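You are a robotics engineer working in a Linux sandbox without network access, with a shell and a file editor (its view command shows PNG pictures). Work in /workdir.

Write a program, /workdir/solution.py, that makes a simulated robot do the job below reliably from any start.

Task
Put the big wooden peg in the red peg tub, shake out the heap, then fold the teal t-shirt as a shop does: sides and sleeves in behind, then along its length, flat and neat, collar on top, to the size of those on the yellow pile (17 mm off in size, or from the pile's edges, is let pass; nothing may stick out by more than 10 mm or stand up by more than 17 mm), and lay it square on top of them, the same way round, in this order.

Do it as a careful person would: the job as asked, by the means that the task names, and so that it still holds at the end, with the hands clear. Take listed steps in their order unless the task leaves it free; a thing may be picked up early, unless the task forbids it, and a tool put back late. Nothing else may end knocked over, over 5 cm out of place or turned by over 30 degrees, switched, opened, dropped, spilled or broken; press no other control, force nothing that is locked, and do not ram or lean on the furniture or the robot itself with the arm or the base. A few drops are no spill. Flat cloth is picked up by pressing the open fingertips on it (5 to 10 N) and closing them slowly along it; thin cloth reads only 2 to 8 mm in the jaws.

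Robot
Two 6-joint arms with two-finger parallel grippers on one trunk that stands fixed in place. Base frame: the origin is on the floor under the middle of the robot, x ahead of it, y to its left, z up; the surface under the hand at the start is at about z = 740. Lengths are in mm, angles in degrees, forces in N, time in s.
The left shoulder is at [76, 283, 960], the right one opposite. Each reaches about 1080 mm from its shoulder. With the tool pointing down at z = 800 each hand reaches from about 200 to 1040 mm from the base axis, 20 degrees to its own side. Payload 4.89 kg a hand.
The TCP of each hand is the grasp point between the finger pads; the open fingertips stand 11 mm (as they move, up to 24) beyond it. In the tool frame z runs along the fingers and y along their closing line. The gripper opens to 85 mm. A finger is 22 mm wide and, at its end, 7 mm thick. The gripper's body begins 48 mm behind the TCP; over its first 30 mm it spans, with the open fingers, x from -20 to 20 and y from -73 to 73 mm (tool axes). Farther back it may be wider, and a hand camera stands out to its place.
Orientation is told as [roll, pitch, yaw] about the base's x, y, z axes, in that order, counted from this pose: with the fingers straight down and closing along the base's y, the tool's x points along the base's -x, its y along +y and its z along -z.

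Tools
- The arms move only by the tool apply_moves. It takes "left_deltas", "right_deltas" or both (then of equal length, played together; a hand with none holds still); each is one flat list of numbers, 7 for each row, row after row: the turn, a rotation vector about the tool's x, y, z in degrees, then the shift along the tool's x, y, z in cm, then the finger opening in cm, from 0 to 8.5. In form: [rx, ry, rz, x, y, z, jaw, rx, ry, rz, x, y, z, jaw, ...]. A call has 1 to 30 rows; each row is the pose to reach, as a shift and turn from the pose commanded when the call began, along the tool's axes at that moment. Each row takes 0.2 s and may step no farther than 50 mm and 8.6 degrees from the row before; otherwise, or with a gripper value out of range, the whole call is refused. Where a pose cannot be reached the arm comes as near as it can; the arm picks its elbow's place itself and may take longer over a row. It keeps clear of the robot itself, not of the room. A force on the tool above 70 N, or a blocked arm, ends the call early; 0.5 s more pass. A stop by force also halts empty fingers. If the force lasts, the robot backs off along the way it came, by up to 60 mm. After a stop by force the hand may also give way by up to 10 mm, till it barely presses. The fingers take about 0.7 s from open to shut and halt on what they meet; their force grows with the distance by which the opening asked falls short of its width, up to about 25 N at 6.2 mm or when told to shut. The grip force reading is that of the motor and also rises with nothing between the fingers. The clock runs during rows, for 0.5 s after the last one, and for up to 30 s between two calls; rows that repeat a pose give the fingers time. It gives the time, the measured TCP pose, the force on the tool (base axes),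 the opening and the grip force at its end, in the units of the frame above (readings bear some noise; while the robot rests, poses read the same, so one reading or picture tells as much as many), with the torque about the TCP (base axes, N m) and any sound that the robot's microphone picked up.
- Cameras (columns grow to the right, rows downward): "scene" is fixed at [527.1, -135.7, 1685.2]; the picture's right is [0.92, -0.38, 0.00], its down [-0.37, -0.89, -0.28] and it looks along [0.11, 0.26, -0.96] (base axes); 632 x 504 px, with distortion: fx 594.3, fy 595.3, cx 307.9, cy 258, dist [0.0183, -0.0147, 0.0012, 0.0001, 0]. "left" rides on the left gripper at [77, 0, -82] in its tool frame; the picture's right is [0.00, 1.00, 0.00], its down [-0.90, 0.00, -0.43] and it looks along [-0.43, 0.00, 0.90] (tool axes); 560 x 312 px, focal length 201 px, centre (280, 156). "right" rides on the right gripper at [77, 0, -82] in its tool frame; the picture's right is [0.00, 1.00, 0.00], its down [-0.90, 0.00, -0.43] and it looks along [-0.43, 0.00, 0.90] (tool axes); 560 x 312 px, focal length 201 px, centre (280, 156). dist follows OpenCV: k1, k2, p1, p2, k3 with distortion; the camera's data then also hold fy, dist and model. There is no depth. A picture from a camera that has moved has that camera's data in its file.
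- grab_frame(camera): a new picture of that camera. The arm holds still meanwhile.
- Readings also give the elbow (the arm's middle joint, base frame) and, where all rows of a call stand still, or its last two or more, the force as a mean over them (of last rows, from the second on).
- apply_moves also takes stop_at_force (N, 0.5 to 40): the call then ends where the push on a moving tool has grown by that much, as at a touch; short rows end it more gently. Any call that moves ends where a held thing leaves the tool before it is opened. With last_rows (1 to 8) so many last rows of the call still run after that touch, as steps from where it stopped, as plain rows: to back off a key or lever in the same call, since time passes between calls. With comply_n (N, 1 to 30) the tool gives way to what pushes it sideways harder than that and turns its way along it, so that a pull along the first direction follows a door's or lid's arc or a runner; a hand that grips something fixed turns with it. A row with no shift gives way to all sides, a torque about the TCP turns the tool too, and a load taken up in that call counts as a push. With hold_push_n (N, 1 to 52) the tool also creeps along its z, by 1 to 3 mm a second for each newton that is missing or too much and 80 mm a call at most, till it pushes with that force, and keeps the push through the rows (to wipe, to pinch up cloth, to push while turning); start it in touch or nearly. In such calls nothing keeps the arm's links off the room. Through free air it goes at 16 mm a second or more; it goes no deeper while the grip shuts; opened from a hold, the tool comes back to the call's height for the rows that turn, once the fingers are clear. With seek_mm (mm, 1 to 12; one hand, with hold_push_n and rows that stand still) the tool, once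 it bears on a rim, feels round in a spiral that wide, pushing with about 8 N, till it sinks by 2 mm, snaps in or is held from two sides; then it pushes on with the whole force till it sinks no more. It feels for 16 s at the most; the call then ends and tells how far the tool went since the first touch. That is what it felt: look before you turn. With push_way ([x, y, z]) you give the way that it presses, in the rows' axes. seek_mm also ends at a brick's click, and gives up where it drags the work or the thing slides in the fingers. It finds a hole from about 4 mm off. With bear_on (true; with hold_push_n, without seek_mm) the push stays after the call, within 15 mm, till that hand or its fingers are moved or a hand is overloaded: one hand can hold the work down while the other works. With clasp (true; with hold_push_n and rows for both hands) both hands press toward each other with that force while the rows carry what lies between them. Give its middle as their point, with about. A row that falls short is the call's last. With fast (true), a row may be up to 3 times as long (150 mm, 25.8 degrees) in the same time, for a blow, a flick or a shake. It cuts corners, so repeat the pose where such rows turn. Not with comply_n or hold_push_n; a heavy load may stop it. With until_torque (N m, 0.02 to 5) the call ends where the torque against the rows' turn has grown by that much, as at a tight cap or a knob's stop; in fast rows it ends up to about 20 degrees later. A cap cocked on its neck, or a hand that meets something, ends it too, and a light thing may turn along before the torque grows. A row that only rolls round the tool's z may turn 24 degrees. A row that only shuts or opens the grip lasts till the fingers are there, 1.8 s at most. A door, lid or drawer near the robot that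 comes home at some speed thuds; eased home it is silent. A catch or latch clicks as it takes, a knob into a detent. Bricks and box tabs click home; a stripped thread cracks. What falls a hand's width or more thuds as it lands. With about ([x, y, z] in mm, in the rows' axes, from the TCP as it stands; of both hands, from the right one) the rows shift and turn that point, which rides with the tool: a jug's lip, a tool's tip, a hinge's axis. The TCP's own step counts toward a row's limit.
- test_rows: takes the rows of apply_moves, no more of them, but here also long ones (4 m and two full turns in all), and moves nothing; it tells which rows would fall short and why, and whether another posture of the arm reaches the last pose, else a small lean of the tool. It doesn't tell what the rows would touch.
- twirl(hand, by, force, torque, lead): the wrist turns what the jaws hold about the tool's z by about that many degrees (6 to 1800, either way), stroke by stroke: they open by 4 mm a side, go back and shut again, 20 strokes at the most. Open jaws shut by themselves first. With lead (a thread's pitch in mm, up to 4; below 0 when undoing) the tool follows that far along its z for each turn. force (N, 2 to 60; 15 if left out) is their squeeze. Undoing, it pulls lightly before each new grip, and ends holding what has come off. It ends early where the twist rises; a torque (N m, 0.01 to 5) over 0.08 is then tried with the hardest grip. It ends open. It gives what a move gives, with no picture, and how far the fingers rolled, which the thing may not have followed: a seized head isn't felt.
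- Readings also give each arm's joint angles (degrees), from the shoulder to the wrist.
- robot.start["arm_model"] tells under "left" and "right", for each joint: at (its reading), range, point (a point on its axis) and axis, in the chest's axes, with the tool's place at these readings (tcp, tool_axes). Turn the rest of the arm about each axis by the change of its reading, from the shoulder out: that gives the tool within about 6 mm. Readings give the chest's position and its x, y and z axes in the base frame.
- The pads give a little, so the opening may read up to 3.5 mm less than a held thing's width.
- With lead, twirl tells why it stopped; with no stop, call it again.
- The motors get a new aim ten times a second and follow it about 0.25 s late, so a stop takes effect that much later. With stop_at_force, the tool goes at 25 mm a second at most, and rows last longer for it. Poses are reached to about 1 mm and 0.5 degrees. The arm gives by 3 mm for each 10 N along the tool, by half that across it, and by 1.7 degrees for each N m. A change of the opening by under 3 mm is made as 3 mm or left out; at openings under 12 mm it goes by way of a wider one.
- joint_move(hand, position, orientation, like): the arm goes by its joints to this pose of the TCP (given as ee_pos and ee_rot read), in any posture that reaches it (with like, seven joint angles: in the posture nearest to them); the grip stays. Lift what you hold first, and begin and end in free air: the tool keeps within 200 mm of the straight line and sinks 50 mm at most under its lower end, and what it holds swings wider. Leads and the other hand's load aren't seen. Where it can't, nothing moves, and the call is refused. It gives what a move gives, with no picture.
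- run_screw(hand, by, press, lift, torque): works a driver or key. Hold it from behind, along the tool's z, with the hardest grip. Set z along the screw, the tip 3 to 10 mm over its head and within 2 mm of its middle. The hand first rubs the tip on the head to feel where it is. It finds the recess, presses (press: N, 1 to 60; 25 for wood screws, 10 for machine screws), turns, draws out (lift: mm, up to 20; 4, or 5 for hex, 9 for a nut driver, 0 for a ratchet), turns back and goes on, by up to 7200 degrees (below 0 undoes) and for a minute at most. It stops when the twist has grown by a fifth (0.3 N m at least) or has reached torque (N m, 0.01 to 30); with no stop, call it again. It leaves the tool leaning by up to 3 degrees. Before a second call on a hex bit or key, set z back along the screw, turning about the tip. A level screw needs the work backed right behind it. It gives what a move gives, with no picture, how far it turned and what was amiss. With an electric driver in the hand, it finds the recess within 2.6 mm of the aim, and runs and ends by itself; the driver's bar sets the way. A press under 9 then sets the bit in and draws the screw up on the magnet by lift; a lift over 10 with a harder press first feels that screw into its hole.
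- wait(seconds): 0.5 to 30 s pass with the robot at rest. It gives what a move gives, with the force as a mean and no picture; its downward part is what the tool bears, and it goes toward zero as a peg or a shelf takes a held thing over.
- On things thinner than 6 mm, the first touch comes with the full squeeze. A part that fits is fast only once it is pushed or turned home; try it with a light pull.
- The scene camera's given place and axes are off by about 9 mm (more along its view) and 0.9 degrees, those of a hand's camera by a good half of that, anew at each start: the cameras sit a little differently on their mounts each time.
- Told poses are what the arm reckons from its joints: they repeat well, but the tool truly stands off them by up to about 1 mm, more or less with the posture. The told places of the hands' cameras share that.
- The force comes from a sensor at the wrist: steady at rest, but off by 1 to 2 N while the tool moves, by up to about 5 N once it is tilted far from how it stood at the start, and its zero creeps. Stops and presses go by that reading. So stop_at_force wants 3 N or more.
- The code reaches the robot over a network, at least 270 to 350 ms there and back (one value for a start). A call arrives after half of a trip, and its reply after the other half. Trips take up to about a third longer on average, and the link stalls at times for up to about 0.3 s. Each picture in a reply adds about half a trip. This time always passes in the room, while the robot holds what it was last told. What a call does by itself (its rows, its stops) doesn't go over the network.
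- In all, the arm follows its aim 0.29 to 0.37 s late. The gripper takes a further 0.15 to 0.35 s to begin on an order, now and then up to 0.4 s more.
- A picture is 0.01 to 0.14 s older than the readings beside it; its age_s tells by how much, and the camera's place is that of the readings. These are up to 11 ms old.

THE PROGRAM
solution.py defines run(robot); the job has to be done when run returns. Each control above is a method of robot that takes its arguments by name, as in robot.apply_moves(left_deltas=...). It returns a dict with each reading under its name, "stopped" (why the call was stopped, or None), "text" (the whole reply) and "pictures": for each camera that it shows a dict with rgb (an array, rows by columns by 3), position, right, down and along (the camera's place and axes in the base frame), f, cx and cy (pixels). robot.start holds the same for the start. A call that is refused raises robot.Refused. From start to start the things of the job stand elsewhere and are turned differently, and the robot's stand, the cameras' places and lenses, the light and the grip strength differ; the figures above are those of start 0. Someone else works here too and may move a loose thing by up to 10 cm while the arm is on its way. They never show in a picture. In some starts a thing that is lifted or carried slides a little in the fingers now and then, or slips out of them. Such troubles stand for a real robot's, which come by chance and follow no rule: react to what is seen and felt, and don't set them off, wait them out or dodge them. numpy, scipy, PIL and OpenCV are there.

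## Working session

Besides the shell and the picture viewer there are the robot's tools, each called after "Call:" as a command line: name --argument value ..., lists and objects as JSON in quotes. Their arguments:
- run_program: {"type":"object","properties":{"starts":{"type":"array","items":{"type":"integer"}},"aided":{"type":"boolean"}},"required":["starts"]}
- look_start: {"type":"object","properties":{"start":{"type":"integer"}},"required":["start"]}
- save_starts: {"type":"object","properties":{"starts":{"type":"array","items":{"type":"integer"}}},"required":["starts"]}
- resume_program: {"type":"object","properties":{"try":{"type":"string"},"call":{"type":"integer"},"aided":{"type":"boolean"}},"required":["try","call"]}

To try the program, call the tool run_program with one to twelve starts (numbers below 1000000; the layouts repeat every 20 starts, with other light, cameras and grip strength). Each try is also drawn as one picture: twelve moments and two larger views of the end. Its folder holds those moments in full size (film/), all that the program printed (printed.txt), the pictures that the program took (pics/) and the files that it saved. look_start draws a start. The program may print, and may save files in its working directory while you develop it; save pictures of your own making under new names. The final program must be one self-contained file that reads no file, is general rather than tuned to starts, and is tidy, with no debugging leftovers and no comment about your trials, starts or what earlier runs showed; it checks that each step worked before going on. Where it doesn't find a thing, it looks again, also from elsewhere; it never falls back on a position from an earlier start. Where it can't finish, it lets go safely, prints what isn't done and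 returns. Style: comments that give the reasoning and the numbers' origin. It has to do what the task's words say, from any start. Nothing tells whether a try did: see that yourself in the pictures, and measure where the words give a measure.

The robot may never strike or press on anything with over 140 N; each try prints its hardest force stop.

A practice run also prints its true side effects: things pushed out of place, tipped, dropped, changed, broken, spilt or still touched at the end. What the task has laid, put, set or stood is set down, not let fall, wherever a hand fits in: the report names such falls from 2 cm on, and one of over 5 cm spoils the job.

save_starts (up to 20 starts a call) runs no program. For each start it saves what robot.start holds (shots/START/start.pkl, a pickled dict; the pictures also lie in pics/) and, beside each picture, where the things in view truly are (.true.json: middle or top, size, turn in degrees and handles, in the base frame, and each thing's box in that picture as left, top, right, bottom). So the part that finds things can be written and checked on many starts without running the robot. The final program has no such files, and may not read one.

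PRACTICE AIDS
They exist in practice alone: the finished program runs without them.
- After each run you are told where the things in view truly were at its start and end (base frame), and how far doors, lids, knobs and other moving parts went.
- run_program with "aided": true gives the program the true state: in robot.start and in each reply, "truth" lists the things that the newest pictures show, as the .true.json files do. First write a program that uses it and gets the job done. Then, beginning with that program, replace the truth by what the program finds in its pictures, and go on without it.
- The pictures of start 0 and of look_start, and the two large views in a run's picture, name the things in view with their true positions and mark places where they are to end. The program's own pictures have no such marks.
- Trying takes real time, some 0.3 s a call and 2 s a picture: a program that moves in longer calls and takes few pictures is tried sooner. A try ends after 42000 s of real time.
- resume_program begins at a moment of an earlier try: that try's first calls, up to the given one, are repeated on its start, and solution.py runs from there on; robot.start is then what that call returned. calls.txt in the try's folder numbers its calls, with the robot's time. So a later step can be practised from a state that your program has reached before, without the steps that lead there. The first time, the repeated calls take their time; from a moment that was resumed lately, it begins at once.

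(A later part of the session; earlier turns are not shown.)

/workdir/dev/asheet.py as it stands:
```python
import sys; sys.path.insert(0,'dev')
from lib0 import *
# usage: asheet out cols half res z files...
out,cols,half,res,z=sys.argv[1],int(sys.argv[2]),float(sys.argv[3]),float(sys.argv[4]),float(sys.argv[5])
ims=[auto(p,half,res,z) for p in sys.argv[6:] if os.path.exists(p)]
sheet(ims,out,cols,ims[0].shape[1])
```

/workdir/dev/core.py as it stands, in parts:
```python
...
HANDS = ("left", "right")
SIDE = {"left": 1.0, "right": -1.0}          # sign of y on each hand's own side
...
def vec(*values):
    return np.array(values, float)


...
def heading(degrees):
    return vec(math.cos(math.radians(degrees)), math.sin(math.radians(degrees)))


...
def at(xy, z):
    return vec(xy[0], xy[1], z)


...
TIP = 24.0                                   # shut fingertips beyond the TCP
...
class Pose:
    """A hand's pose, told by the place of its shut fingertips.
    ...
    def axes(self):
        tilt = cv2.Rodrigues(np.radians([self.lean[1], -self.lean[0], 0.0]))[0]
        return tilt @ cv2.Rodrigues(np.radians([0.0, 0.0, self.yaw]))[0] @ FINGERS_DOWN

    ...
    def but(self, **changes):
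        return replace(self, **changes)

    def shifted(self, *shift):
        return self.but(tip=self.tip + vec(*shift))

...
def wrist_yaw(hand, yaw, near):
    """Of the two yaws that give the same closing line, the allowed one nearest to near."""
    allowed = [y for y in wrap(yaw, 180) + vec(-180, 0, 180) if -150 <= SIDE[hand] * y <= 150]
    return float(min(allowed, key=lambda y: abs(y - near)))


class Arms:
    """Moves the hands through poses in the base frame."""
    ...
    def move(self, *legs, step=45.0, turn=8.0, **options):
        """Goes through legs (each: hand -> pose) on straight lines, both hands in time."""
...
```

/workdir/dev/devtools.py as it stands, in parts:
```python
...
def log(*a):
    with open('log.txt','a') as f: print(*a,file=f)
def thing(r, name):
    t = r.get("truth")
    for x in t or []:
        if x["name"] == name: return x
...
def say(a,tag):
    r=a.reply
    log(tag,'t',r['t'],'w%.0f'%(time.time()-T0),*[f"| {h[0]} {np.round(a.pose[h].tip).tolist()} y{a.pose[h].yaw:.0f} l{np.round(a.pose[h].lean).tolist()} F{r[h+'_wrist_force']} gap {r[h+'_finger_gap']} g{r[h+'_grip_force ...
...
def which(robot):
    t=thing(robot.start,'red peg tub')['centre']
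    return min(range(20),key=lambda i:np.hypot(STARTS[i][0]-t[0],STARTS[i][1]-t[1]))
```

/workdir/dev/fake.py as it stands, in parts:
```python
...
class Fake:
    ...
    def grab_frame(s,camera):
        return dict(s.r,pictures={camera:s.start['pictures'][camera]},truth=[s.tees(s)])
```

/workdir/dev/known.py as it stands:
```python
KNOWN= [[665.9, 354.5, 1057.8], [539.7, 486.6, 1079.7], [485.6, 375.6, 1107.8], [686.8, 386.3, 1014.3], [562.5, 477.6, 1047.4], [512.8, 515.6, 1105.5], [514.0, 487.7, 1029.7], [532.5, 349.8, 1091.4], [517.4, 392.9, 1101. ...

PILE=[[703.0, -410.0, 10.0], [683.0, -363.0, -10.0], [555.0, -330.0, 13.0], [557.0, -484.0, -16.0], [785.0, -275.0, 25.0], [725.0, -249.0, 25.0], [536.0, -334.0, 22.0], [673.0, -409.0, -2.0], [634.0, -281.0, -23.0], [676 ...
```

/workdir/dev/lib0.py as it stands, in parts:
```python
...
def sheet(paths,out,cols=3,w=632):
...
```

```bash
cd /workdir && cut -c1-110 runs/008_start16/calls.txt | head -80; cut -c1-330 runs/008_start16/log.txt | grep -v "| l" ; python3 dev/asheet.py v/a.png 3 260 1.0 745 runs/008_start16/{1pass1,3flat,4half,5sides,6packet}_left.png runs/008_start16/9end_right.png
```

```text
1 3.2 s apply_moves
2 5.7 s apply_moves
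3 13.4 s apply_moves
4 17.3 s apply_moves
5 20.1 s apply_moves
6 23.1 s apply_moves
7 24.9 s apply_moves
8 28.5 s apply_moves
9 28.8 s grab_frame
10 32.1 s apply_moves
11 35.8 s apply_moves
12 38.0 s apply_moves
13 44.1 s apply_moves
14 46.6 s apply_moves
15 52.1 s apply_moves
16 53.6 s apply_moves
17 55.1 s apply_moves
18 59.2 s apply_moves
19 59.5 s grab_frame
20 62.6 s apply_moves
21 65.1 s apply_moves
22 67.2 s apply_moves
23 70.9 s apply_moves
24 72.6 s apply_moves
25 74.7 s apply_moves
26 77.6 s apply_moves
27 80.1 s apply_moves
28 82.8 s apply_moves
29 86.5 s apply_moves
30 88.0 s apply_moves
31 90.1 s apply_moves
32 93.0 s apply_moves
33 93.3 s grab_frame
34 96.8 s apply_moves
35 98.8 s apply_moves
36 101.4 s apply_moves
37 102.9 s apply_moves
38 104.8 s apply_moves
39 108.1 s apply_moves
40 111.2 s apply_moves
41 113.3 s apply_moves
42 115.8 s apply_moves
43 117.3 s apply_moves
44 119.2 s apply_moves
45 122.5 s apply_moves
46 122.8 s grab_frame
47 126.2 s apply_moves
48 128.6 s apply_moves
49 131.7 s apply_moves
50 135.1 s apply_moves
51 136.8 s apply_moves
52 138.9 s apply_moves
53 142.6 s apply_moves
54 142.9 s grab_frame
55 146.6 s apply_moves
56 148.7 s apply_moves
57 151.0 s apply_moves
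58 151.3 s grab_frame
59 158.4 s apply_moves
60 158.7 s grab_frame
61 163.4 s apply_moves
62 165.1 s apply_moves
63 167.0 s apply_moves
64 172.7 s apply_moves
65 173.0 s grab_frame
66 173.4 s grab_frame
67 180.5 s apply_moves
68 182.6 s apply_moves
69 186.3 s apply_moves
70 186.6 s grab_frame
71 187.0 s grab_frame
(1, 0, 'fold')
  not arrived: None ['left hand out of reach, approached as far as the arm can: row 10 (row 10: the arm would meet the other arm; short by 29.0 mm and 1.0 degrees)', "left joints allow a turn about the tool's z of: [180.0, -170.0]", "right joints allow a turn about the tool's z of: [120.0, -220.0]"] {'left': (array([882., 270., 
1pass1 {'own_corners': [[563.0, -32.0, 743.0], [845.0, 5.0, 742.0], [940.0, 190.0, 742.0], [499.0, 220.0, 743.0]], 'neck': [728.0, 191.0, 742.0], 'top_z': 786.0, 'lies_open': 0.6, 'corners': [[942.0, 210.0, 742.0], [485.0, 233.0, 750.0], [556.0, -35.0, 751.0], [852.0, -2.0, 744.0]]}
{'left': -90, 'right': -90} 137.93889498380213
3flat {'own_corners': [[875.0, 284.0, 746.0], [882.0, 0.0, 756.0], [557.0, -110.0, 755.0], [533.0, 352.0, 751.0]], 'neck': [452.0, 118.0, 742.0], 'top_z': 765.0, 'lies_open': 0.98, 'corners': [[887.0, -8.0, 754.0], [879.0, 294.0, 743.0], [534.0, 364.0, 747.0], [561.0, -118.0, 751.0]]}
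4half {'own_corners': [[845.0, 277.0, 749.0], [845.0, 10.0, 757.0], [531.0, 159.0, 751.0], [539.0, 97.0, 760.0]], 'neck': [454.0, 117.0, 742.0], 'top_z': 775.0, 'lies_open': 0.57, 'corners': [[847.0, 1.0, 754.0], [845.0, 287.0, 743.0], [442.0, 170.0, 742.0], [480.0, 27.0, 759.0]]}
5sides {'own_corners': [[859.0, 213.0, 763.0], [842.0, 80.0, 764.0], [531.0, 159.0, 752.0], [543.0, 97.0, 761.0]], 'neck': [454.0, 117.0, 742.0], 'top_z': 775.0, 'lies_open': 0.51, 'corners': [[867.0, 51.0, 747.0], [870.0, 226.0, 758.0], [442.0, 170.0, 742.0], [480.0, 27.0, 760.0]]}
6packet {'own_corners': [[484.0, 207.0, 758.0], [515.0, 52.0, 762.0], [532.0, 159.0, 748.0], [542.0, 96.0, 757.0]], 'neck': [454.0, 117.0, 742.0], 'top_z': 792.0, 'lies_open': 0.29, 'corners': [[684.0, 51.0, 761.0], [656.0, 223.0, 764.0], [481.0, 228.0, 758.0], [480.0, 26.0, 758.0]]}
packet 225.78248614438962 187.46310201718768 8.164106522704834
7grip {'own_corners': [[485.0, 207.0, 757.0], [516.0, 48.0, 761.0], [532.0, 159.0, 747.0], [543.0, 95.0, 757.0]], 'neck': [457.0, 115.0, 742.0], 'top_z': 793.0, 'lies_open': 0.27, 'corners': [[660.0, 45.0, 744.0], [652.0, 220.0, 740.0], [481.0, 225.0, 752.0], [483.0, 23.0, 756.0]]}
8hang {'own_corners': [[705.0, -160.0, 850.0], [752.0, -312.0, 879.0], [741.0, -209.0, 872.0], [737.0, -266.0, 894.0]], 'neck': [761.0, -227.0, 807.0], 'top_z': 1051.0, 'lies_open': 0.11, 'corners': [[792.0, -320.0, 834.0], [736.0, -150.0, 866.0], [682.0, -164.0, 854.0], [720.0, -347.0, 888.0]]}
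9end {'own_corners': [[666.0, -163.0, 792.0], [697.0, -331.0, 794.0], [697.0, -227.0, 804.0], [679.0, -284.0, 797.0]], 'neck': [754.0, -228.0, 782.0], 'top_z': 828.0, 'lies_open': 0.32, 'corners': [[776.0, -326.0, 789.0], [709.0, -153.0, 795.0], [514.0, -219.0, 801.0], [566.0, -387.0, 818.0]]}
9pat {'own_corners': [[666.0, -163.0, 792.0], [697.0, -331.0, 794.0], [697.0, -227.0, 804.0], [679.0, -284.0, 797.0]], 'neck': [754.0, -228.0, 782.0], 'top_z': 827.0, 'lies_open': 0.33, 'corners': [[776.0, -326.0, 789.0], [709.0, -153.0, 795.0], [512.0, -221.0, 808.0], [561.0, -386.0, 803.0]]}
```

View /workdir/v/a.png

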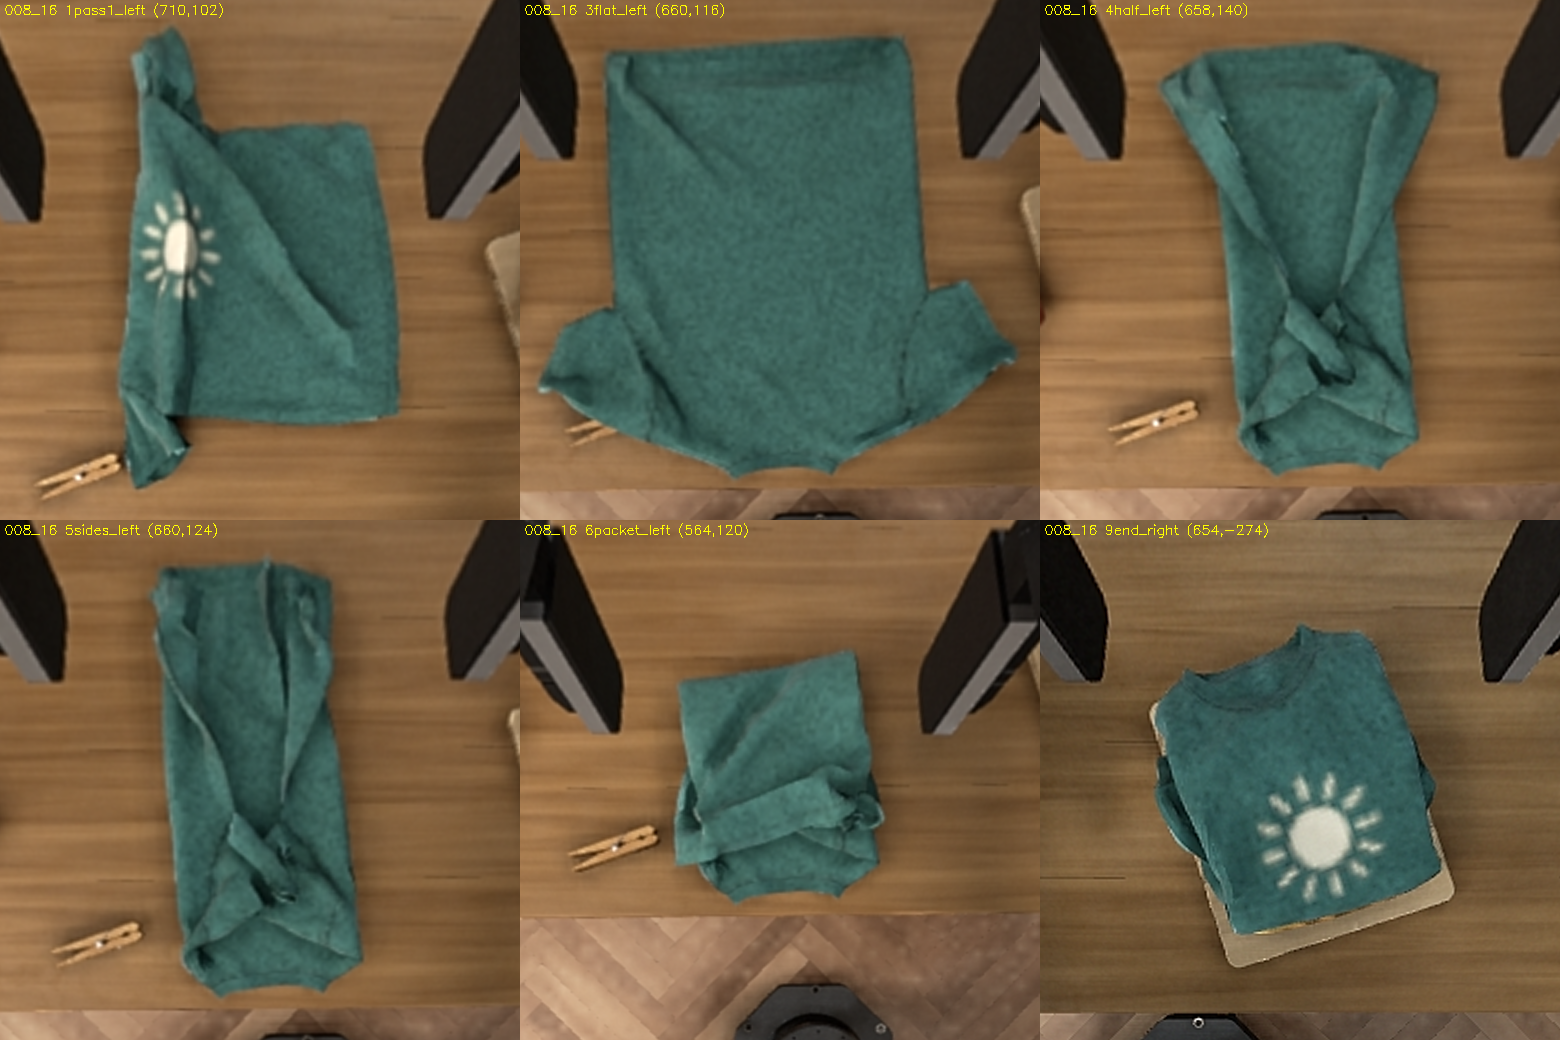

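```bash
cd /workdir && grep -H "^9end\|^(" runs/008_*/log.txt | sed -E "s/'own_corners.*'top_z'/top/; s/'corners.*//" | paste - - | cut -c1-170; python3 - <<'E'
import sys; sys.path.insert(0,'dev')
from lib0 import *
ims=[]
for n in (16,2,13,1,14,8):
    for c in ('left','right'):
        p=f'runs/008_start{n}/9end_{c}.png'
        if os.path.exists(p):
            im=cv2.imread(p)[0:230,110:450]; im=cv2.resize(im,None,fx=1.4,fy=1.4,interpolation=cv2.INTER_CUBIC); cv2.putText(im,str(n),(4,16),0,0.6,(0,255,255),2); ims.append(im)
sheet(ims,'v/a.png',4,476)
E
```

```text
runs/008_start1/log.txt:(2, 1, 'fold')	runs/008_start1/log.txt:9end {top: 808.0, 'lies_open': 0.44, 
runs/008_start10/log.txt:(2, 0, 'collar')	runs/008_start10/log.txt:9end {top: 801.0, 'lies_open': 0.28, 
runs/008_start11/log.txt:(2, 1, 'collar')	runs/008_start11/log.txt:9end {top: 844.0, 'lies_open': 0.43, 
runs/008_start13/log.txt:(0, 1, 'fold')	runs/008_start13/log.txt:9end {top: 820.0, 'lies_open': 0.4, 
runs/008_start14/log.txt:(1, 0, 'fold2')	runs/008_start14/log.txt:9end {top: 816.0, 'lies_open': 0.44, 
runs/008_start16/log.txt:(1, 0, 'fold')	runs/008_start16/log.txt:9end {top: 828.0, 'lies_open': 0.32, 
runs/008_start18/log.txt:(1, 1, 'fold2')	runs/008_start18/log.txt:9end {top: 821.0, 'lies_open': 0.39, 
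runs/008_start19/log.txt:(0, 0, 'collar')	runs/008_start19/log.txt:9end {top: 834.0, 'lies_open': 0.34, 
runs/008_start2/log.txt:(0, 0, 'fold')	runs/008_start2/log.txt:9end {top: 818.0, 'lies_open': 0.42, 
runs/008_start6/log.txt:(1, 1, 'collar')	runs/008_start6/log.txt:9end {top: 854.0, 'lies_open': 0.21, 
runs/008_start8/log.txt:(2, 0, 'fold2')	runs/008_start8/log.txt:9end {top: 823.0, 'lies_open': 0.36, 
runs/008_start9/log.txt:(0, 1, 'collar')	runs/008_start9/log.txt:9end {top: 845.0, 'lies_open': 0.27, 
```

View /workdir/v/a.png

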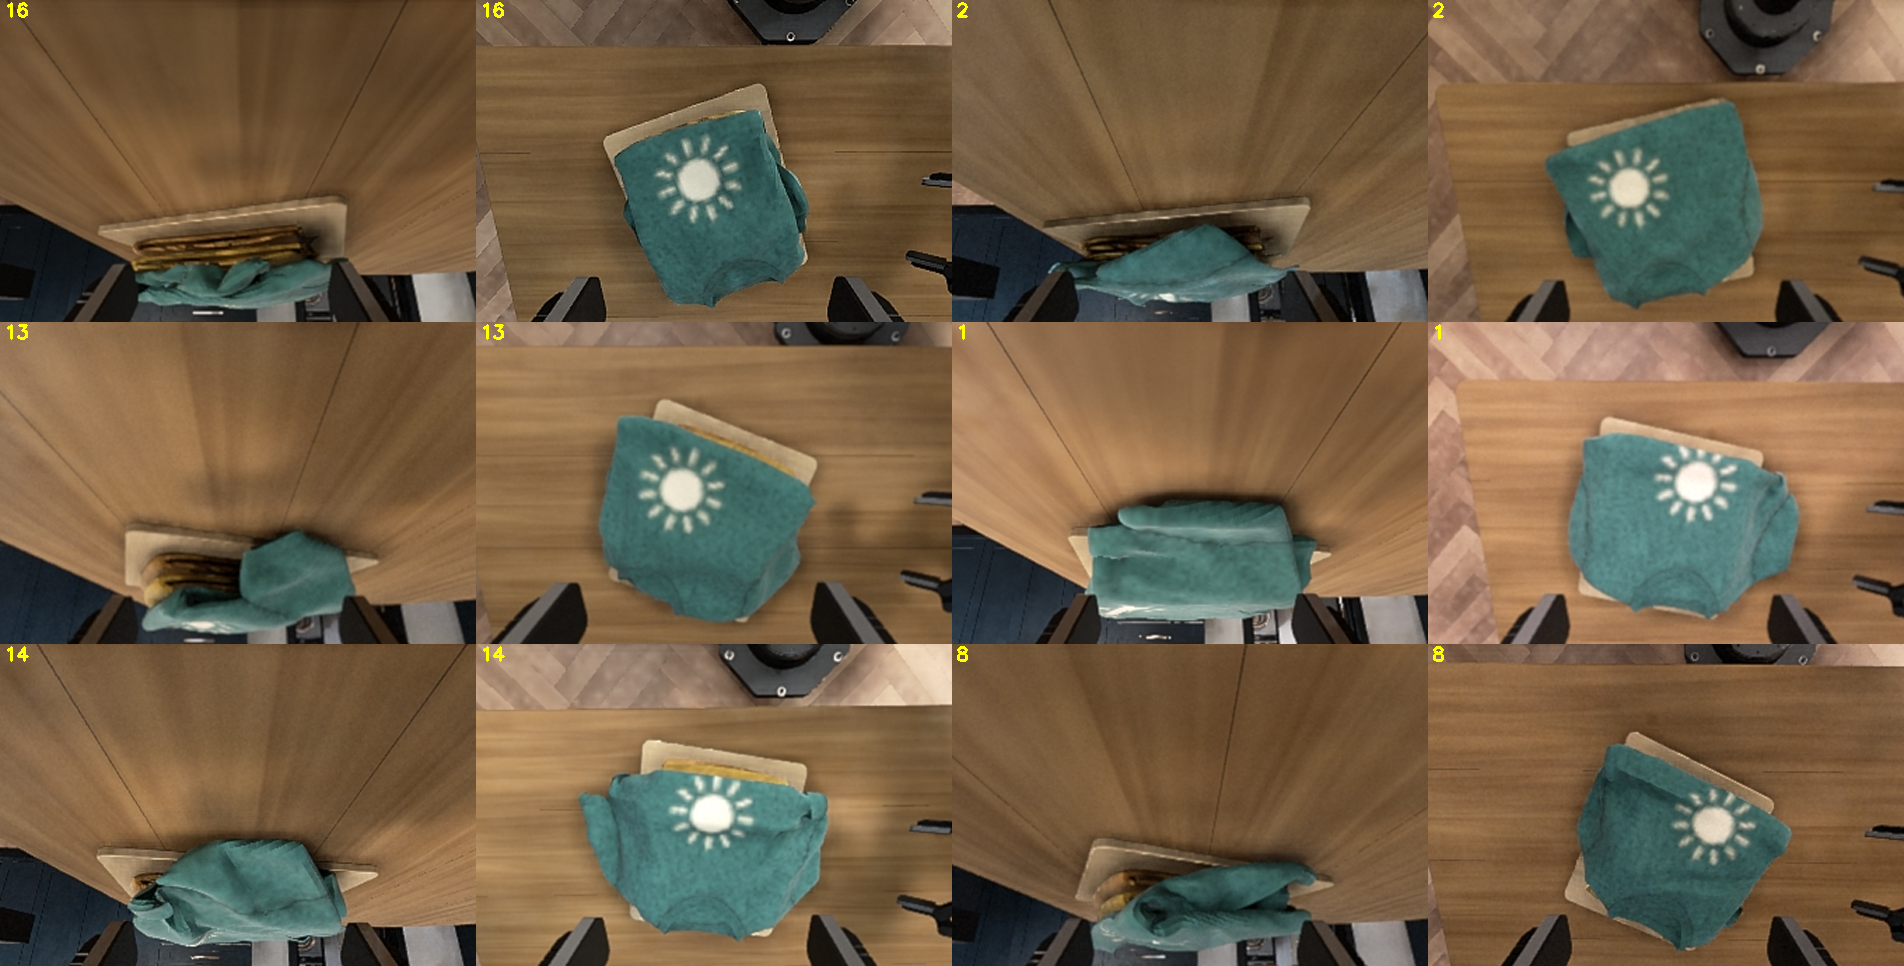

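```bash
cd /workdir && cat > dev/e7.py <<'E'
import json
def shot(a,tag,cams):
    for c in cams:
        r=a.robot.grab_frame(camera=c); p=r['pictures'][c]
        cv2.imwrite(f'{tag}_{c}.png',p['rgb'][:,:,::-1])
        d={k:(v.tolist() if hasattr(v,'tolist') else v) for k,v in p.items() if k!='rgb'}
        d['ee']={h:[r[h+'_ee_pos'],r[h+'_ee_rot']] for h in HANDS}; d['truth']={t['name']:t for t in r['truth']}
        json.dump(d,open(f'{tag}_{c}.json','w'))
def mirrored(x,y,z,yaw,lx,ly):
    return {h:Pose(vec(x,SIDE[h]*y,z),SIDE[h]*yaw,vec(lx,SIDE[h]*ly)) for h in HANDS}
def above(spot,height,yaw,jaw=85):
    p=Pose(np.zeros(3),yaw,-12*heading(yaw),jaw)
    return p.but(tip=at(spot,740+height)-p.axes@vec(77,0,-82-TIP))
def run(robot):
    a=Arms(robot); shot(a,'s0',HANDS)
    for k,v in enumerate([(600,330,1040,80,0,-10),(560,260,1100,0,-10,0),(620,200,950,-45,-15,10),(620,200,1060,-90,0,0)]):
        a.move(mirrored(*v)); shot(a,f's{k+1}',HANDS)
    st=robot.start; c=vec(*thing(st,'teal t-shirt')['centre'][:2])
    a.move({h:Pose(at(c+[0,SIDE[h]*125],1075),-SIDE[h]*90) for h in HANDS}); shot(a,'heap',HANDS); say(a,'heap')
    peg=thing(st,'big wooden peg'); tub=thing(st,'red peg tub'); pile=PILE[which(robot)]
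    p=vec(*peg['centre']); yaw=wrist_yaw('left',peg['yaw'],-45)
    a.move({'left':above(p,240,yaw),'right':above(pile,350,pile[2])}); shot(a,'peg',('left',)); shot(a,'pile',('right',))
    P=Pose(at(p,742),yaw,jaw=50)
    a.move({'left':P.shifted(0,0,50),'right':above(pile,350,pile[2]+90)}); shot(a,'peg2',('left',)); shot(a,'pile2',('right',))
    a.move({'left':P.shifted(0,0,12).but(jaw=50)})
    a.move({'left':P.shifted(0,0,-25)},stop_at_force=5); say(a,'touch'); log(a.reply['text'])
    a.move({'left':P}); a.move({'left':P.but(jaw=0)}); say(a,'held')
    t=vec(*tub['centre']); ty=wrist_yaw('left',tub['yaw']+90,yaw); T=Pose(at(t,748),ty,jaw=0)
    a.move({'left':P.shifted(0,0,100).but(jaw=0)},{'left':above(t,260,ty,0)}); shot(a,'tub',('left',)); say(a,'over')
    a.move({'left':T.shifted(0,0,70)}); shot(a,'tub2',('left',))
    a.move({'left':T.shifted(0,0,15)}); a.move({'left':T.shifted(0,0,-8)},stop_at_force=4); say(a,'set')
    a.move({'left':a.pose['left'].but(jaw=36)})
    a.move({'left':T.shifted(0,0,100).but(jaw=36)},{'left':above(t,260,ty)}); shot(a,'tub3',('left',))
    shot(a,'end',('scene',))
E
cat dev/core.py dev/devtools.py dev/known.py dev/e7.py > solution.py
```

```text
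(no output)
```

Call:
run_program --starts '[100,101,102,103,104,105,106,107,108,109,110,111]' --aided true

```text
start 100: the program crashed; ended at 1 s after 1 calls; force stops 0; side effects: none; picture: runs/009_start100/film.png
truly, at the start (base frame, mm): big wooden peg middle [618.0, 34.0, 748.0], turned -111.0 degrees; tub top [664.0, 274.0, 744.0], turned -102.0 degrees; teal t-shirt middle [741.0, -142.0, 772.0], its own corners (two of the hem, then the upper outer ends) [[745.0, -221.0, 741.0], [736.0, -149.0, 741.0], [839.0, -93.0, 741.0], [664.0, -197.0, 741.0]], the middle of its top edge [763.0, -58.0, 745.0], 20% lying open; red peg tub middle [664.0, 274.0, 760.0], turned -102.0 degrees; folded yellow t-shirt middle [703.0, -410.0, 781.0], turned -80.0 degrees; folded yellow t-shirt middle [699.0, -417.0, 760.0], turned -83.0 degrees; airing board middle [703.0, -415.0, 745.0], turned -81.0 degrees
truly, at the end (base frame, mm): big wooden peg middle [618.0, 34.0, 748.0], turned -111.0 degrees; tub top [664.0, 274.0, 744.0], turned -102.0 degrees; teal t-shirt middle [741.0, -142.0, 772.0], its own corners (two of the hem, then the upper outer ends) [[745.0, -221.0, 741.0], [736.0, -149.0, 741.0], [839.0, -93.0, 741.0], [664.0, -197.0, 741.0]], the middle of its top edge [763.0, -58.0, 745.0], 20% lying open; red peg tub middle [664.0, 274.0, 760.0], turned -102.0 degrees; folded yellow t-shirt middle [703.0, -410.0, 781.0], turned -80.0 degrees; folded yellow t-shirt middle [699.0, -417.0, 760.0], turned -83.0 degrees; airing board middle [703.0, -415.0, 745.0], turned -81.0 degrees
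Traceback (most recent call last):
  File "solution.py", line 294, in run
    a=Arms(robot); shot(a,'s0',HANDS)
                   ~~~~^^^^^^^^^^^^^^
  File "solution.py", line 286, in shot
    d['ee']={h:[r[h+'_ee_pos'],r[h+'_ee_rot']] for h in HANDS}; d['truth']={t['name']:t for t in r['truth']}
                ~^^^^^^^^^^^^^
KeyError: 'left_ee_pos'

start 101: the program crashed; ended at 1 s after 1 calls; force stops 0; side effects: none; picture: runs/009_start101/film.png
truly, at the start (base frame, mm): big wooden peg middle [571.0, 235.0, 748.0], turned 60.0 degrees; tub top [701.0, 423.0, 744.0], turned -68.0 degrees; teal t-shirt middle [709.0, 2.0, 772.0], its own corners (two of the hem, then the upper outer ends) [[705.0, 81.0, 741.0], [713.0, 9.0, 741.0], [611.0, -48.0, 741.0], [786.0, 57.0, 741.0]], the middle of its top edge [687.0, -82.0, 745.0], 20% lying open; red peg tub middle [701.0, 423.0, 760.0], turned -68.0 degrees; folded yellow t-shirt middle [683.0, -363.0, 781.0], turned -100.0 degrees; folded yellow t-shirt middle [677.0, -368.0, 760.0], turned -103.0 degrees; airing board middle [681.0, -368.0, 745.0], turned -102.0 degrees
truly, at the end (base frame, mm): big wooden peg middle [571.0, 235.0, 748.0], turned 60.0 degrees; tub top [701.0, 423.0, 744.0], turned -68.0 degrees; teal t-shirt middle [709.0, 2.0, 772.0], its own corners (two of the hem, then the upper outer ends) [[705.0, 81.0, 741.0], [713.0, 9.0, 741.0], [611.0, -48.0, 741.0], [786.0, 57.0, 741.0]], the middle of its top edge [687.0, -82.0, 745.0], 20% lying open; red peg tub middle [701.0, 423.0, 760.0], turned -68.0 degrees; folded yellow t-shirt middle [683.0, -363.0, 781.0], turned -100.0 degrees; folded yellow t-shirt middle [677.0, -368.0, 760.0], turned -103.0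 degrees; airing board middle [681.0, -368.0, 745.0], turned -102.0 degrees
Traceback (most recent call last):
  File "solution.py", line 294, in run
    a=Arms(robot); shot(a,'s0',HANDS)
                   ~~~~^^^^^^^^^^^^^^
  File "solution.py", line 286, in shot
    d['ee']={h:[r[h+'_ee_pos'],r[h+'_ee_rot']] for h in HANDS}; d['truth']={t['name']:t for t in r['truth']}
                ~^^^^^^^^^^^^^
KeyError: 'left_ee_pos'

start 102: the program crashed; ended at 1 s after 1 calls; force stops 0; side effects: none; picture: runs/009_start102/film.png
truly, at the start (base frame, mm): big wooden peg middle [476.0, 229.0, 748.0], turned -119.0 degrees; tub top [551.0, 404.0, 744.0], turned -89.0 degrees; teal t-shirt middle [609.0, 2.0, 772.0], its own corners (two of the hem, then the upper outer ends) [[605.0, 81.0, 741.0], [613.0, 9.0, 741.0], [511.0, -48.0, 741.0], [686.0, 57.0, 741.0]], the middle of its top edge [587.0, -82.0, 745.0], 20% lying open; folded yellow t-shirt middle [555.0, -330.0, 781.0], turned -77.0 degrees; red peg tub middle [551.0, 404.0, 760.0], turned -89.0 degrees; folded yellow t-shirt middle [551.0, -337.0, 760.0], turned -79.0 degrees; airing board middle [555.0, -335.0, 745.0], turned -78.0 degrees
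truly, at the end (base frame, mm): big wooden peg middle [476.0, 229.0, 748.0], turned -119.0 degrees; tub top [551.0, 404.0, 744.0], turned -89.0 degrees; teal t-shirt middle [609.0, 2.0, 772.0], its own corners (two of the hem, then the upper outer ends) [[605.0, 81.0, 741.0], [613.0, 9.0, 741.0], [511.0, -48.0, 741.0], [686.0, 57.0, 741.0]], the middle of its top edge [587.0, -82.0, 745.0], 20% lying open; folded yellow t-shirt middle [555.0, -330.0, 781.0], turned -77.0 degrees; red peg tub middle [551.0, 404.0, 760.0], turned -89.0 degrees; folded yellow t-shirt middle [551.0, -337.0, 760.0], turned -79.0 degrees; airing board middle [555.0, -335.0, 745.0], turned -78.0 degrees
Traceback (most recent call last):
  File "solution.py", line 294, in run
    a=Arms(robot); shot(a,'s0',HANDS)
                   ~~~~^^^^^^^^^^^^^^
  File "solution.py", line 286, in shot
    d['ee']={h:[r[h+'_ee_pos'],r[h+'_ee_rot']] for h in HANDS}; d['truth']={t['name']:t for t in r['truth']}
                ~^^^^^^^^^^^^^
KeyError: 'left_ee_pos'

start 103: the program crashed; ended at 1 s after 1 calls; force stops 0; side effects: none; picture: runs/009_start103/film.png
truly, at the start (base frame, mm): big wooden peg middle [420.0, 135.0, 748.0], turned -65.0 degrees; tub top [453.0, 322.0, 744.0], turned -95.0 degrees; teal t-shirt middle [541.0, -92.0, 772.0], its own corners (two of the hem, then the upper outer ends) [[545.0, -171.0, 741.0], [536.0, -99.0, 741.0], [639.0, -43.0, 741.0], [464.0, -147.0, 741.0]], the middle of its top edge [563.0, -8.0, 745.0], 20% lying open; red peg tub middle [453.0, 322.0, 760.0], turned -95.0 degrees; folded yellow t-shirt middle [557.0, -484.0, 781.0], turned -106.0 degrees
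truly, at the end (base frame, mm): big wooden peg middle [420.0, 135.0, 748.0], turned -65.0 degrees; tub top [453.0, 322.0, 744.0], turned -95.0 degrees; teal t-shirt middle [541.0, -92.0, 772.0], its own corners (two of the hem, then the upper outer ends) [[545.0, -171.0, 741.0], [536.0, -99.0, 741.0], [639.0, -43.0, 741.0], [464.0, -147.0, 741.0]], the middle of its top edge [563.0, -8.0, 745.0], 20% lying open; red peg tub middle [453.0, 322.0, 760.0], turned -95.0 degrees; folded yellow t-shirt middle [557.0, -484.0, 781.0], turned -106.0 degrees
Traceback (most recent call last):
  File "solution.py", line 294, in run
    a=Arms(robot); shot(a,'s0',HANDS)
                   ~~~~^^^^^^^^^^^^^^
  File "solution.py", line 286, in shot
    d['ee']={h:[r[h+'_ee_pos'],r[h+'_ee_rot']] for h in HANDS}; d['truth']={t['name']:t for t in r['truth']}
                ~^^^^^^^^^^^^^
KeyError: 'left_ee_pos'

start 104: the program crashed; ended at 1 s after 1 calls; force stops 0; side effects: none; picture: runs/009_start104/film.png
truly, at the start (base frame, mm): big wooden peg middle [591.0, 243.0, 748.0], turned -85.0 degrees; tub top [667.0, 390.0, 744.0], turned -107.0 degrees; teal t-shirt middle [741.0, 8.0, 772.0], its own corners (two of the hem, then the upper outer ends) [[745.0, -71.0, 741.0], [737.0, 1.0, 741.0], [839.0, 57.0, 741.0], [664.0, -47.0, 741.0]], the middle of its top edge [763.0, 92.0, 745.0], 20% lying open; red peg tub middle [667.0, 390.0, 760.0], turned -107.0 degrees; folded yellow t-shirt middle [785.0, -275.0, 781.0], turned -65.0 degrees; folded yellow t-shirt middle [783.0, -282.0, 760.0], turned -68.0 degrees; airing board middle [786.0, -280.0, 745.0], turned -66.0 degrees
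truly, at the end (base frame, mm): big wooden peg middle [591.0, 243.0, 748.0], turned -85.0 degrees; tub top [667.0, 390.0, 744.0], turned -107.0 degrees; teal t-shirt middle [741.0, 8.0, 772.0], its own corners (two of the hem, then the upper outer ends) [[745.0, -71.0, 741.0], [737.0, 1.0, 741.0], [839.0, 57.0, 741.0], [664.0, -47.0, 741.0]], the middle of its top edge [763.0, 92.0, 745.0], 20% lying open; red peg tub middle [667.0, 390.0, 760.0], turned -107.0 degrees; folded yellow t-shirt middle [785.0, -275.0, 781.0], turned -65.0 degrees; folded yellow t-shirt middle [783.0, -282.0, 760.0], turned -68.0 degrees; airing board middle [786.0, -280.0, 745.0], turned -66.0 degrees
Traceback (most recent call last):
  File "solution.py", line 294, in run
    a=Arms(robot); shot(a,'s0',HANDS)
                   ~~~~^^^^^^^^^^^^^^
  File "solution.py", line 286, in shot
    d['ee']={h:[r[h+'_ee_pos'],r[h+'_ee_rot']] for h in HANDS}; d['truth']={t['name']:t for t in r['truth']}
                ~^^^^^^^^^^^^^
KeyError: 'left_ee_pos'

start 105: the program crashed; ended at 1 s after 1 calls; force stops 0; side effects: none; picture: runs/009_start105/film.png
truly, at the start (base frame, mm): big wooden peg middle [634.0, 290.0, 748.0], turned -114.0 degrees; tub top [712.0, 475.0, 744.0], turned -101.0 degrees; teal t-shirt middle [759.0, 52.0, 772.0], its own corners (two of the hem, then the upper outer ends) [[755.0, 131.0, 741.0], [763.0, 59.0, 741.0], [661.0, 2.0, 741.0], [836.0, 107.0, 741.0]], the middle of its top edge [737.0, -32.0, 745.0], 20% lying open; red peg tub middle [712.0, 475.0, 760.0], turned -101.0 degrees; folded yellow t-shirt middle [725.0, -249.0, 781.0], turned -65.0 degrees; folded yellow t-shirt middle [722.0, -256.0, 760.0], turned -67.0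 degrees; airing board middle [726.0, -254.0, 745.0], turned -66.0 degrees
truly, at the end (base frame, mm): big wooden peg middle [634.0, 290.0, 748.0], turned -114.0 degrees; tub top [712.0, 475.0, 744.0], turned -101.0 degrees; teal t-shirt middle [759.0, 52.0, 772.0], its own corners (two of the hem, then the upper outer ends) [[755.0, 131.0, 741.0], [763.0, 59.0, 741.0], [661.0, 2.0, 741.0], [836.0, 107.0, 741.0]], the middle of its top edge [737.0, -32.0, 745.0], 20% lying open; red peg tub middle [712.0, 475.0, 760.0], turned -101.0 degrees; folded yellow t-shirt middle [725.0, -249.0, 781.0], turned -65.0 degrees; folded yellow t-shirt middle [722.0, -256.0, 760.0], turned -67.0 degrees; airing board middle [726.0, -254.0, 745.0], turned -66.0 degrees
Traceback (most recent call last):
  File "solution.py", line 294, in run
    a=Arms(robot); shot(a,'s0',HANDS)
                   ~~~~^^^^^^^^^^^^^^
  File "solution.py", line 286, in shot
    d['ee']={h:[r[h+'_ee_pos'],r[h+'_ee_rot']] for h in HANDS}; d['truth']={t['name']:t for t in r['truth']}
                ~^^^^^^^^^^^^^
KeyError: 'left_ee_pos'

start 106: the program crashed; ended at 0 s after 1 calls; force stops 0; side effects: none; picture: runs/009_start106/film.png
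truly, at the start (base frame, mm): big wooden peg middle [445.0, 244.0, 748.0], turned -87.0 degrees; tub top [519.0, 401.0, 744.0], turned -91.0 degrees; teal t-shirt middle [559.0, 2.0, 772.0], its own corners (two of the hem, then the upper outer ends) [[555.0, 81.0, 741.0], [563.0, 9.0, 741.0], [461.0, -48.0, 741.0], [636.0, 57.0, 741.0]], the middle of its top edge [537.0, -82.0, 745.0], 20% lying open; red peg tub middle [519.0, 401.0, 760.0], turned -91.0 degrees; folded yellow t-shirt middle [536.0, -334.0, 781.0], turned -68.0 degrees
truly, at the end (base frame, mm): big wooden peg middle [445.0, 244.0, 748.0], turned -87.0 degrees; tub top [519.0, 401.0, 744.0], turned -91.0 degrees; teal t-shirt middle [559.0, 2.0, 772.0], its own corners (two of the hem, then the upper outer ends) [[555.0, 81.0, 741.0], [563.0, 9.0, 741.0], [461.0, -48.0, 741.0], [636.0, 57.0, 741.0]], the middle of its top edge [537.0, -82.0, 745.0], 20% lying open; red peg tub middle [519.0, 401.0, 760.0], turned -91.0 degrees; folded yellow t-shirt middle [536.0, -334.0, 781.0], turned -68.0 degrees
Traceback (most recent call last):
  File "solution.py", line 294, in run
    a=Arms(robot); shot(a,'s0',HANDS)
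                   ~~~~^^^^^^^^^^^^^^
  File "solution.py", line 286, in shot
    d['ee']={h:[r[h+'_ee_pos'],r[h+'_ee_rot']] for h in HANDS}; d['truth']={t['name']:t for t in r['truth']}
                ~^^^^^^^^^^^^^
KeyError: 'left_ee_pos'

start 107: the program crashed; ended at 1 s after 1 calls; force stops 0; side effects: none; picture: runs/009_start107/film.png
truly, at the start (base frame, mm): big wooden peg middle [577.0, 138.0, 748.0], turned -91.0 degrees; tub top [721.0, 334.0, 744.0], turned -87.0 degrees; teal t-shirt middle [691.0, -92.0, 772.0], its own corners (two of the hem, then the upper outer ends) [[695.0, -171.0, 741.0], [686.0, -99.0, 741.0], [789.0, -43.0, 741.0], [614.0, -147.0, 741.0]], the middle of its top edge [713.0, -8.0, 745.0], 20% lying open; red peg tub middle [721.0, 334.0, 760.0], turned -87.0 degrees; folded yellow t-shirt middle [673.0, -409.0, 781.0], turned -92.0 degrees; folded yellow t-shirt middle [668.0, -414.0, 760.0], turned -94.0 degrees; airing board middle [672.0, -414.0, 745.0], turned -93.0 degrees
truly, at the end (base frame, mm): big wooden peg middle [577.0, 138.0, 748.0], turned -91.0 degrees; tub top [721.0, 334.0, 744.0], turned -87.0 degrees; teal t-shirt middle [691.0, -92.0, 772.0], its own corners (two of the hem, then the upper outer ends) [[695.0, -171.0, 741.0], [686.0, -99.0, 741.0], [789.0, -43.0, 741.0], [614.0, -147.0, 741.0]], the middle of its top edge [713.0, -8.0, 745.0], 20% lying open; red peg tub middle [721.0, 334.0, 760.0], turned -87.0 degrees; folded yellow t-shirt middle [673.0, -409.0, 781.0], turned -92.0 degrees; folded yellow t-shirt middle [668.0, -414.0, 760.0], turned -94.0 degrees; airing board middle [672.0, -414.0, 745.0], turned -93.0 degrees
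Traceback (most recent call last):
  File "solution.py", line 294, in run
    a=Arms(robot); shot(a,'s0',HANDS)
                   ~~~~^^^^^^^^^^^^^^
  File "solution.py", line 286, in shot
    d['ee']={h:[r[h+'_ee_pos'],r[h+'_ee_rot']] for h in HANDS}; d['truth']={t['name']:t for t in r['truth']}
                ~^^^^^^^^^^^^^
KeyError: 'left_ee_pos'

start 108: the program crashed; ended at 0 s after 1 calls; force stops 0; side effects: none; picture: runs/009_start108/film.png
truly, at the start (base frame, mm): big wooden peg middle [463.0, 213.0, 748.0], turned -98.0 degrees; tub top [538.0, 402.0, 744.0], turned -77.0 degrees; teal t-shirt middle [591.0, 8.0, 772.0], its own corners (two of the hem, then the upper outer ends) [[595.0, -71.0, 741.0], [587.0, 1.0, 741.0], [689.0, 57.0, 741.0], [514.0, -47.0, 741.0]], the middle of its top edge [613.0, 92.0, 745.0], 20% lying open; red peg tub middle [538.0, 402.0, 760.0], turned -77.0 degrees; folded yellow t-shirt middle [634.0, -281.0, 781.0], turned -113.0 degrees; folded yellow t-shirt middle [627.0, -284.0, 760.0], turned -116.0 degrees; airing board middle [631.0, -285.0, 745.0], turned -115.0 degrees
truly, at the end (base frame, mm): big wooden peg middle [463.0, 213.0, 748.0], turned -98.0 degrees; tub top [538.0, 402.0, 744.0], turned -77.0 degrees; teal t-shirt middle [591.0, 8.0, 772.0], its own corners (two of the hem, then the upper outer ends) [[595.0, -71.0, 741.0], [587.0, 1.0, 741.0], [689.0, 57.0, 741.0], [514.0, -47.0, 741.0]], the middle of its top edge [613.0, 92.0, 745.0], 20% lying open; red peg tub middle [538.0, 402.0, 760.0], turned -77.0 degrees; folded yellow t-shirt middle [634.0, -281.0, 781.0], turned -113.0 degrees; folded yellow t-shirt middle [627.0, -284.0, 760.0], turned -116.0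 degrees; airing board middle [631.0, -285.0, 745.0], turned -115.0 degrees
Traceback (most recent call last):
  File "solution.py", line 294, in run
    a=Arms(robot); shot(a,'s0',HANDS)
                   ~~~~^^^^^^^^^^^^^^
  File "solution.py", line 286, in shot
    d['ee']={h:[r[h+'_ee_pos'],r[h+'_ee_rot']] for h in HANDS}; d['truth']={t['name']:t for t in r['truth']}
                ~^^^^^^^^^^^^^
KeyError: 'left_ee_pos'

start 109: the program crashed; ended at 1 s after 1 calls; force stops 0; side effects: none; picture: runs/009_start109/film.png
truly, at the start (base frame, mm): big wooden peg middle [511.0, 241.0, 748.0], turned -89.0 degrees; tub top [671.0, 413.0, 744.0], turned -77.0 degrees; teal t-shirt middle [641.0, 8.0, 772.0], its own corners (two of the hem, then the upper outer ends) [[645.0, -71.0, 741.0], [637.0, 1.0, 741.0], [739.0, 57.0, 741.0], [564.0, -47.0, 741.0]], the middle of its top edge [663.0, 92.0, 745.0], 20% lying open; folded yellow t-shirt middle [676.0, -263.0, 781.0], turned -92.0 degrees; red peg tub middle [671.0, 413.0, 760.0], turned -77.0 degrees; folded yellow t-shirt middle [670.0, -269.0, 760.0], turned -95.0 degrees; airing board middle [675.0, -268.0, 745.0], turned -93.0 degrees
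truly, at the end (base frame, mm): big wooden peg middle [511.0, 241.0, 748.0], turned -89.0 degrees; tub top [671.0, 413.0, 744.0], turned -77.0 degrees; teal t-shirt middle [641.0, 8.0, 772.0], its own corners (two of the hem, then the upper outer ends) [[645.0, -71.0, 741.0], [637.0, 1.0, 741.0], [739.0, 57.0, 741.0], [564.0, -47.0, 741.0]], the middle of its top edge [663.0, 92.0, 745.0], 20% lying open; folded yellow t-shirt middle [676.0, -263.0, 781.0], turned -92.0 degrees; red peg tub middle [671.0, 413.0, 760.0], turned -77.0 degrees; folded yellow t-shirt middle [670.0, -269.0, 760.0], turned -95.0 degrees; airing board middle [675.0, -268.0, 745.0], turned -93.0 degrees
Traceback (most recent call last):
  File "solution.py", line 294, in run
    a=Arms(robot); shot(a,'s0',HANDS)
                   ~~~~^^^^^^^^^^^^^^
  File "solution.py", line 286, in shot
    d['ee']={h:[r[h+'_ee_pos'],r[h+'_ee_rot']] for h in HANDS}; d['truth']={t['name']:t for t in r['truth']}
                ~^^^^^^^^^^^^^
KeyError: 'left_ee_pos'

start 110: the program crashed; ended at 1 s after 1 calls; force stops 0; side effects: none; picture: runs/009_start110/film.png
truly, at the start (base frame, mm): big wooden peg middle [537.0, 317.0, 748.0], turned 47.0 degrees; tub top [606.0, 442.0, 744.0], turned -103.0 degrees; teal t-shirt middle [659.0, 52.0, 772.0], its own corners (two of the hem, then the upper outer ends) [[655.0, 131.0, 741.0], [663.0, 59.0, 741.0], [561.0, 2.0, 741.0], [736.0, 107.0, 741.0]], the middle of its top edge [637.0, -32.0, 745.0], 20% lying open; folded yellow t-shirt middle [638.0, -216.0, 781.0], turned -88.0 degrees; folded yellow t-shirt middle [633.0, -222.0, 760.0], turned -91.0 degrees; airing board middle [637.0, -221.0, 745.0], turned -89.0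 degrees; red peg tub middle [606.0, 442.0, 760.0], turned -103.0 degrees
truly, at the end (base frame, mm): big wooden peg middle [537.0, 317.0, 748.0], turned 47.0 degrees; tub top [606.0, 442.0, 744.0], turned -103.0 degrees; teal t-shirt middle [659.0, 52.0, 772.0], its own corners (two of the hem, then the upper outer ends) [[655.0, 131.0, 741.0], [663.0, 59.0, 741.0], [561.0, 2.0, 741.0], [736.0, 107.0, 741.0]], the middle of its top edge [637.0, -32.0, 745.0], 20% lying open; folded yellow t-shirt middle [638.0, -216.0, 781.0], turned -88.0 degrees; folded yellow t-shirt middle [633.0, -222.0, 760.0], turned -91.0 degrees; airing board middle [637.0, -221.0, 745.0], turned -89.0 degrees; red peg tub middle [606.0, 442.0, 760.0], turned -103.0 degrees
Traceback (most recent call last):
  File "solution.py", line 294, in run
    a=Arms(robot); shot(a,'s0',HANDS)
                   ~~~~^^^^^^^^^^^^^^
  File "solution.py", line 286, in shot
    d['ee']={h:[r[h+'_ee_pos'],r[h+'_ee_rot']] for h in HANDS}; d['truth']={t['name']:t for t in r['truth']}
                ~^^^^^^^^^^^^^
KeyError: 'left_ee_pos'

start 111: the program crashed; ended at 1 s after 1 calls; force stops 0; side effects: none; picture: runs/009_start111/film.png
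truly, at the start (base frame, mm): big wooden peg middle [390.0, 191.0, 748.0], turned 130.0 degrees; tub top [500.0, 391.0, 744.0], turned -84.0 degrees; teal t-shirt middle [541.0, 8.0, 772.0], its own corners (two of the hem, then the upper outer ends) [[545.0, -71.0, 741.0], [537.0, 1.0, 741.0], [639.0, 57.0, 741.0], [464.0, -47.0, 741.0]], the middle of its top edge [563.0, 92.0, 745.0], 20% lying open; red peg tub middle [500.0, 391.0, 760.0], turned -84.0 degrees; folded yellow t-shirt middle [581.0, -279.0, 781.0], turned -87.0 degrees; folded yellow t-shirt middle [576.0, -285.0, 760.0], turned -90.0 degrees; airing board middle [580.0, -284.0, 745.0], turned -88.0 degrees
truly, at the end (base frame, mm): big wooden peg middle [390.0, 191.0, 748.0], turned 130.0 degrees; tub top [500.0, 391.0, 744.0], turned -84.0 degrees; teal t-shirt middle [541.0, 8.0, 772.0], its own corners (two of the hem, then the upper outer ends) [[545.0, -71.0, 741.0], [537.0, 1.0, 741.0], [639.0, 57.0, 741.0], [464.0, -47.0, 741.0]], the middle of its top edge [563.0, 92.0, 745.0], 20% lying open; red peg tub middle [500.0, 391.0, 760.0], turned -84.0 degrees; folded yellow t-shirt middle [581.0, -279.0, 781.0], turned -87.0 degrees; folded yellow t-shirt middle [576.0, -285.0, 760.0], turned -90.0 degrees; airing board middle [580.0, -284.0, 745.0], turned -88.0 degrees
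Traceback (most recent call last):
  File "solution.py", line 294, in run
    a=Arms(robot); shot(a,'s0',HANDS)
                   ~~~~^^^^^^^^^^^^^^
  File "solution.py", line 286, in shot
    d['ee']={h:[r[h+'_ee_pos'],r[h+'_ee_rot']] for h in HANDS}; d['truth']={t['name']:t for t in r['truth']}
                ~^^^^^^^^^^^^^
KeyError: 'left_ee_pos'
```

```bash
cd /workdir && sed -i "s/d\['ee'\]={h:\[r\[h+'_ee_pos'\],r\[h+'_ee_rot'\]\] for h in HANDS}/d['ee']={h:[a.reply[h+'_ee_pos'],a.reply[h+'_ee_rot']] for h in HANDS}/" dev/e7.py && sed -i "s/return dict(s.r,pictures=/return dict(pictures=/" dev/fake.py && cat dev/core.py dev/devtools.py dev/known.py dev/e7.py > solution.py && rm -rf runs/009_*
```

```text
(no output)
```

Call:
run_program --starts '[105]' --aided true

```text
start 105: the program ran to its end; ended at 50 s after 37 calls; force stops 0; side effects: none; picture: runs/010_start105/film.png
truly, at the start (base frame, mm): big wooden peg middle [634.0, 290.0, 748.0], turned -114.0 degrees; tub top [712.0, 475.0, 744.0], turned -101.0 degrees; teal t-shirt middle [759.0, 52.0, 772.0], its own corners (two of the hem, then the upper outer ends) [[755.0, 131.0, 741.0], [763.0, 59.0, 741.0], [661.0, 2.0, 741.0], [836.0, 107.0, 741.0]], the middle of its top edge [737.0, -32.0, 745.0], 20% lying open; red peg tub middle [712.0, 475.0, 760.0], turned -101.0 degrees; folded yellow t-shirt middle [725.0, -249.0, 781.0], turned -65.0 degrees; folded yellow t-shirt middle [722.0, -256.0, 760.0], turned -67.0 degrees; airing board middle [726.0, -254.0, 745.0], turned -66.0 degrees
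truly, at the end (base frame, mm): big wooden peg middle [712.0, 475.0, 752.0], turned -11.0 degrees; tub top [712.0, 475.0, 744.0], turned -101.0 degrees; teal t-shirt middle [759.0, 52.0, 772.0], its own corners (two of the hem, then the upper outer ends) [[755.0, 131.0, 741.0], [763.0, 59.0, 741.0], [661.0, 2.0, 741.0], [836.0, 107.0, 741.0]], the middle of its top edge [737.0, -32.0, 745.0], 20% lying open; red peg tub middle [712.0, 475.0, 760.0], turned -101.0 degrees; folded yellow t-shirt middle [725.0, -249.0, 781.0], turned -65.0 degrees; folded yellow t-shirt middle [722.0, -256.0, 760.0], turned -67.0 degrees; airing board middle [726.0, -254.0, 745.0], turned -66.0 degrees
```

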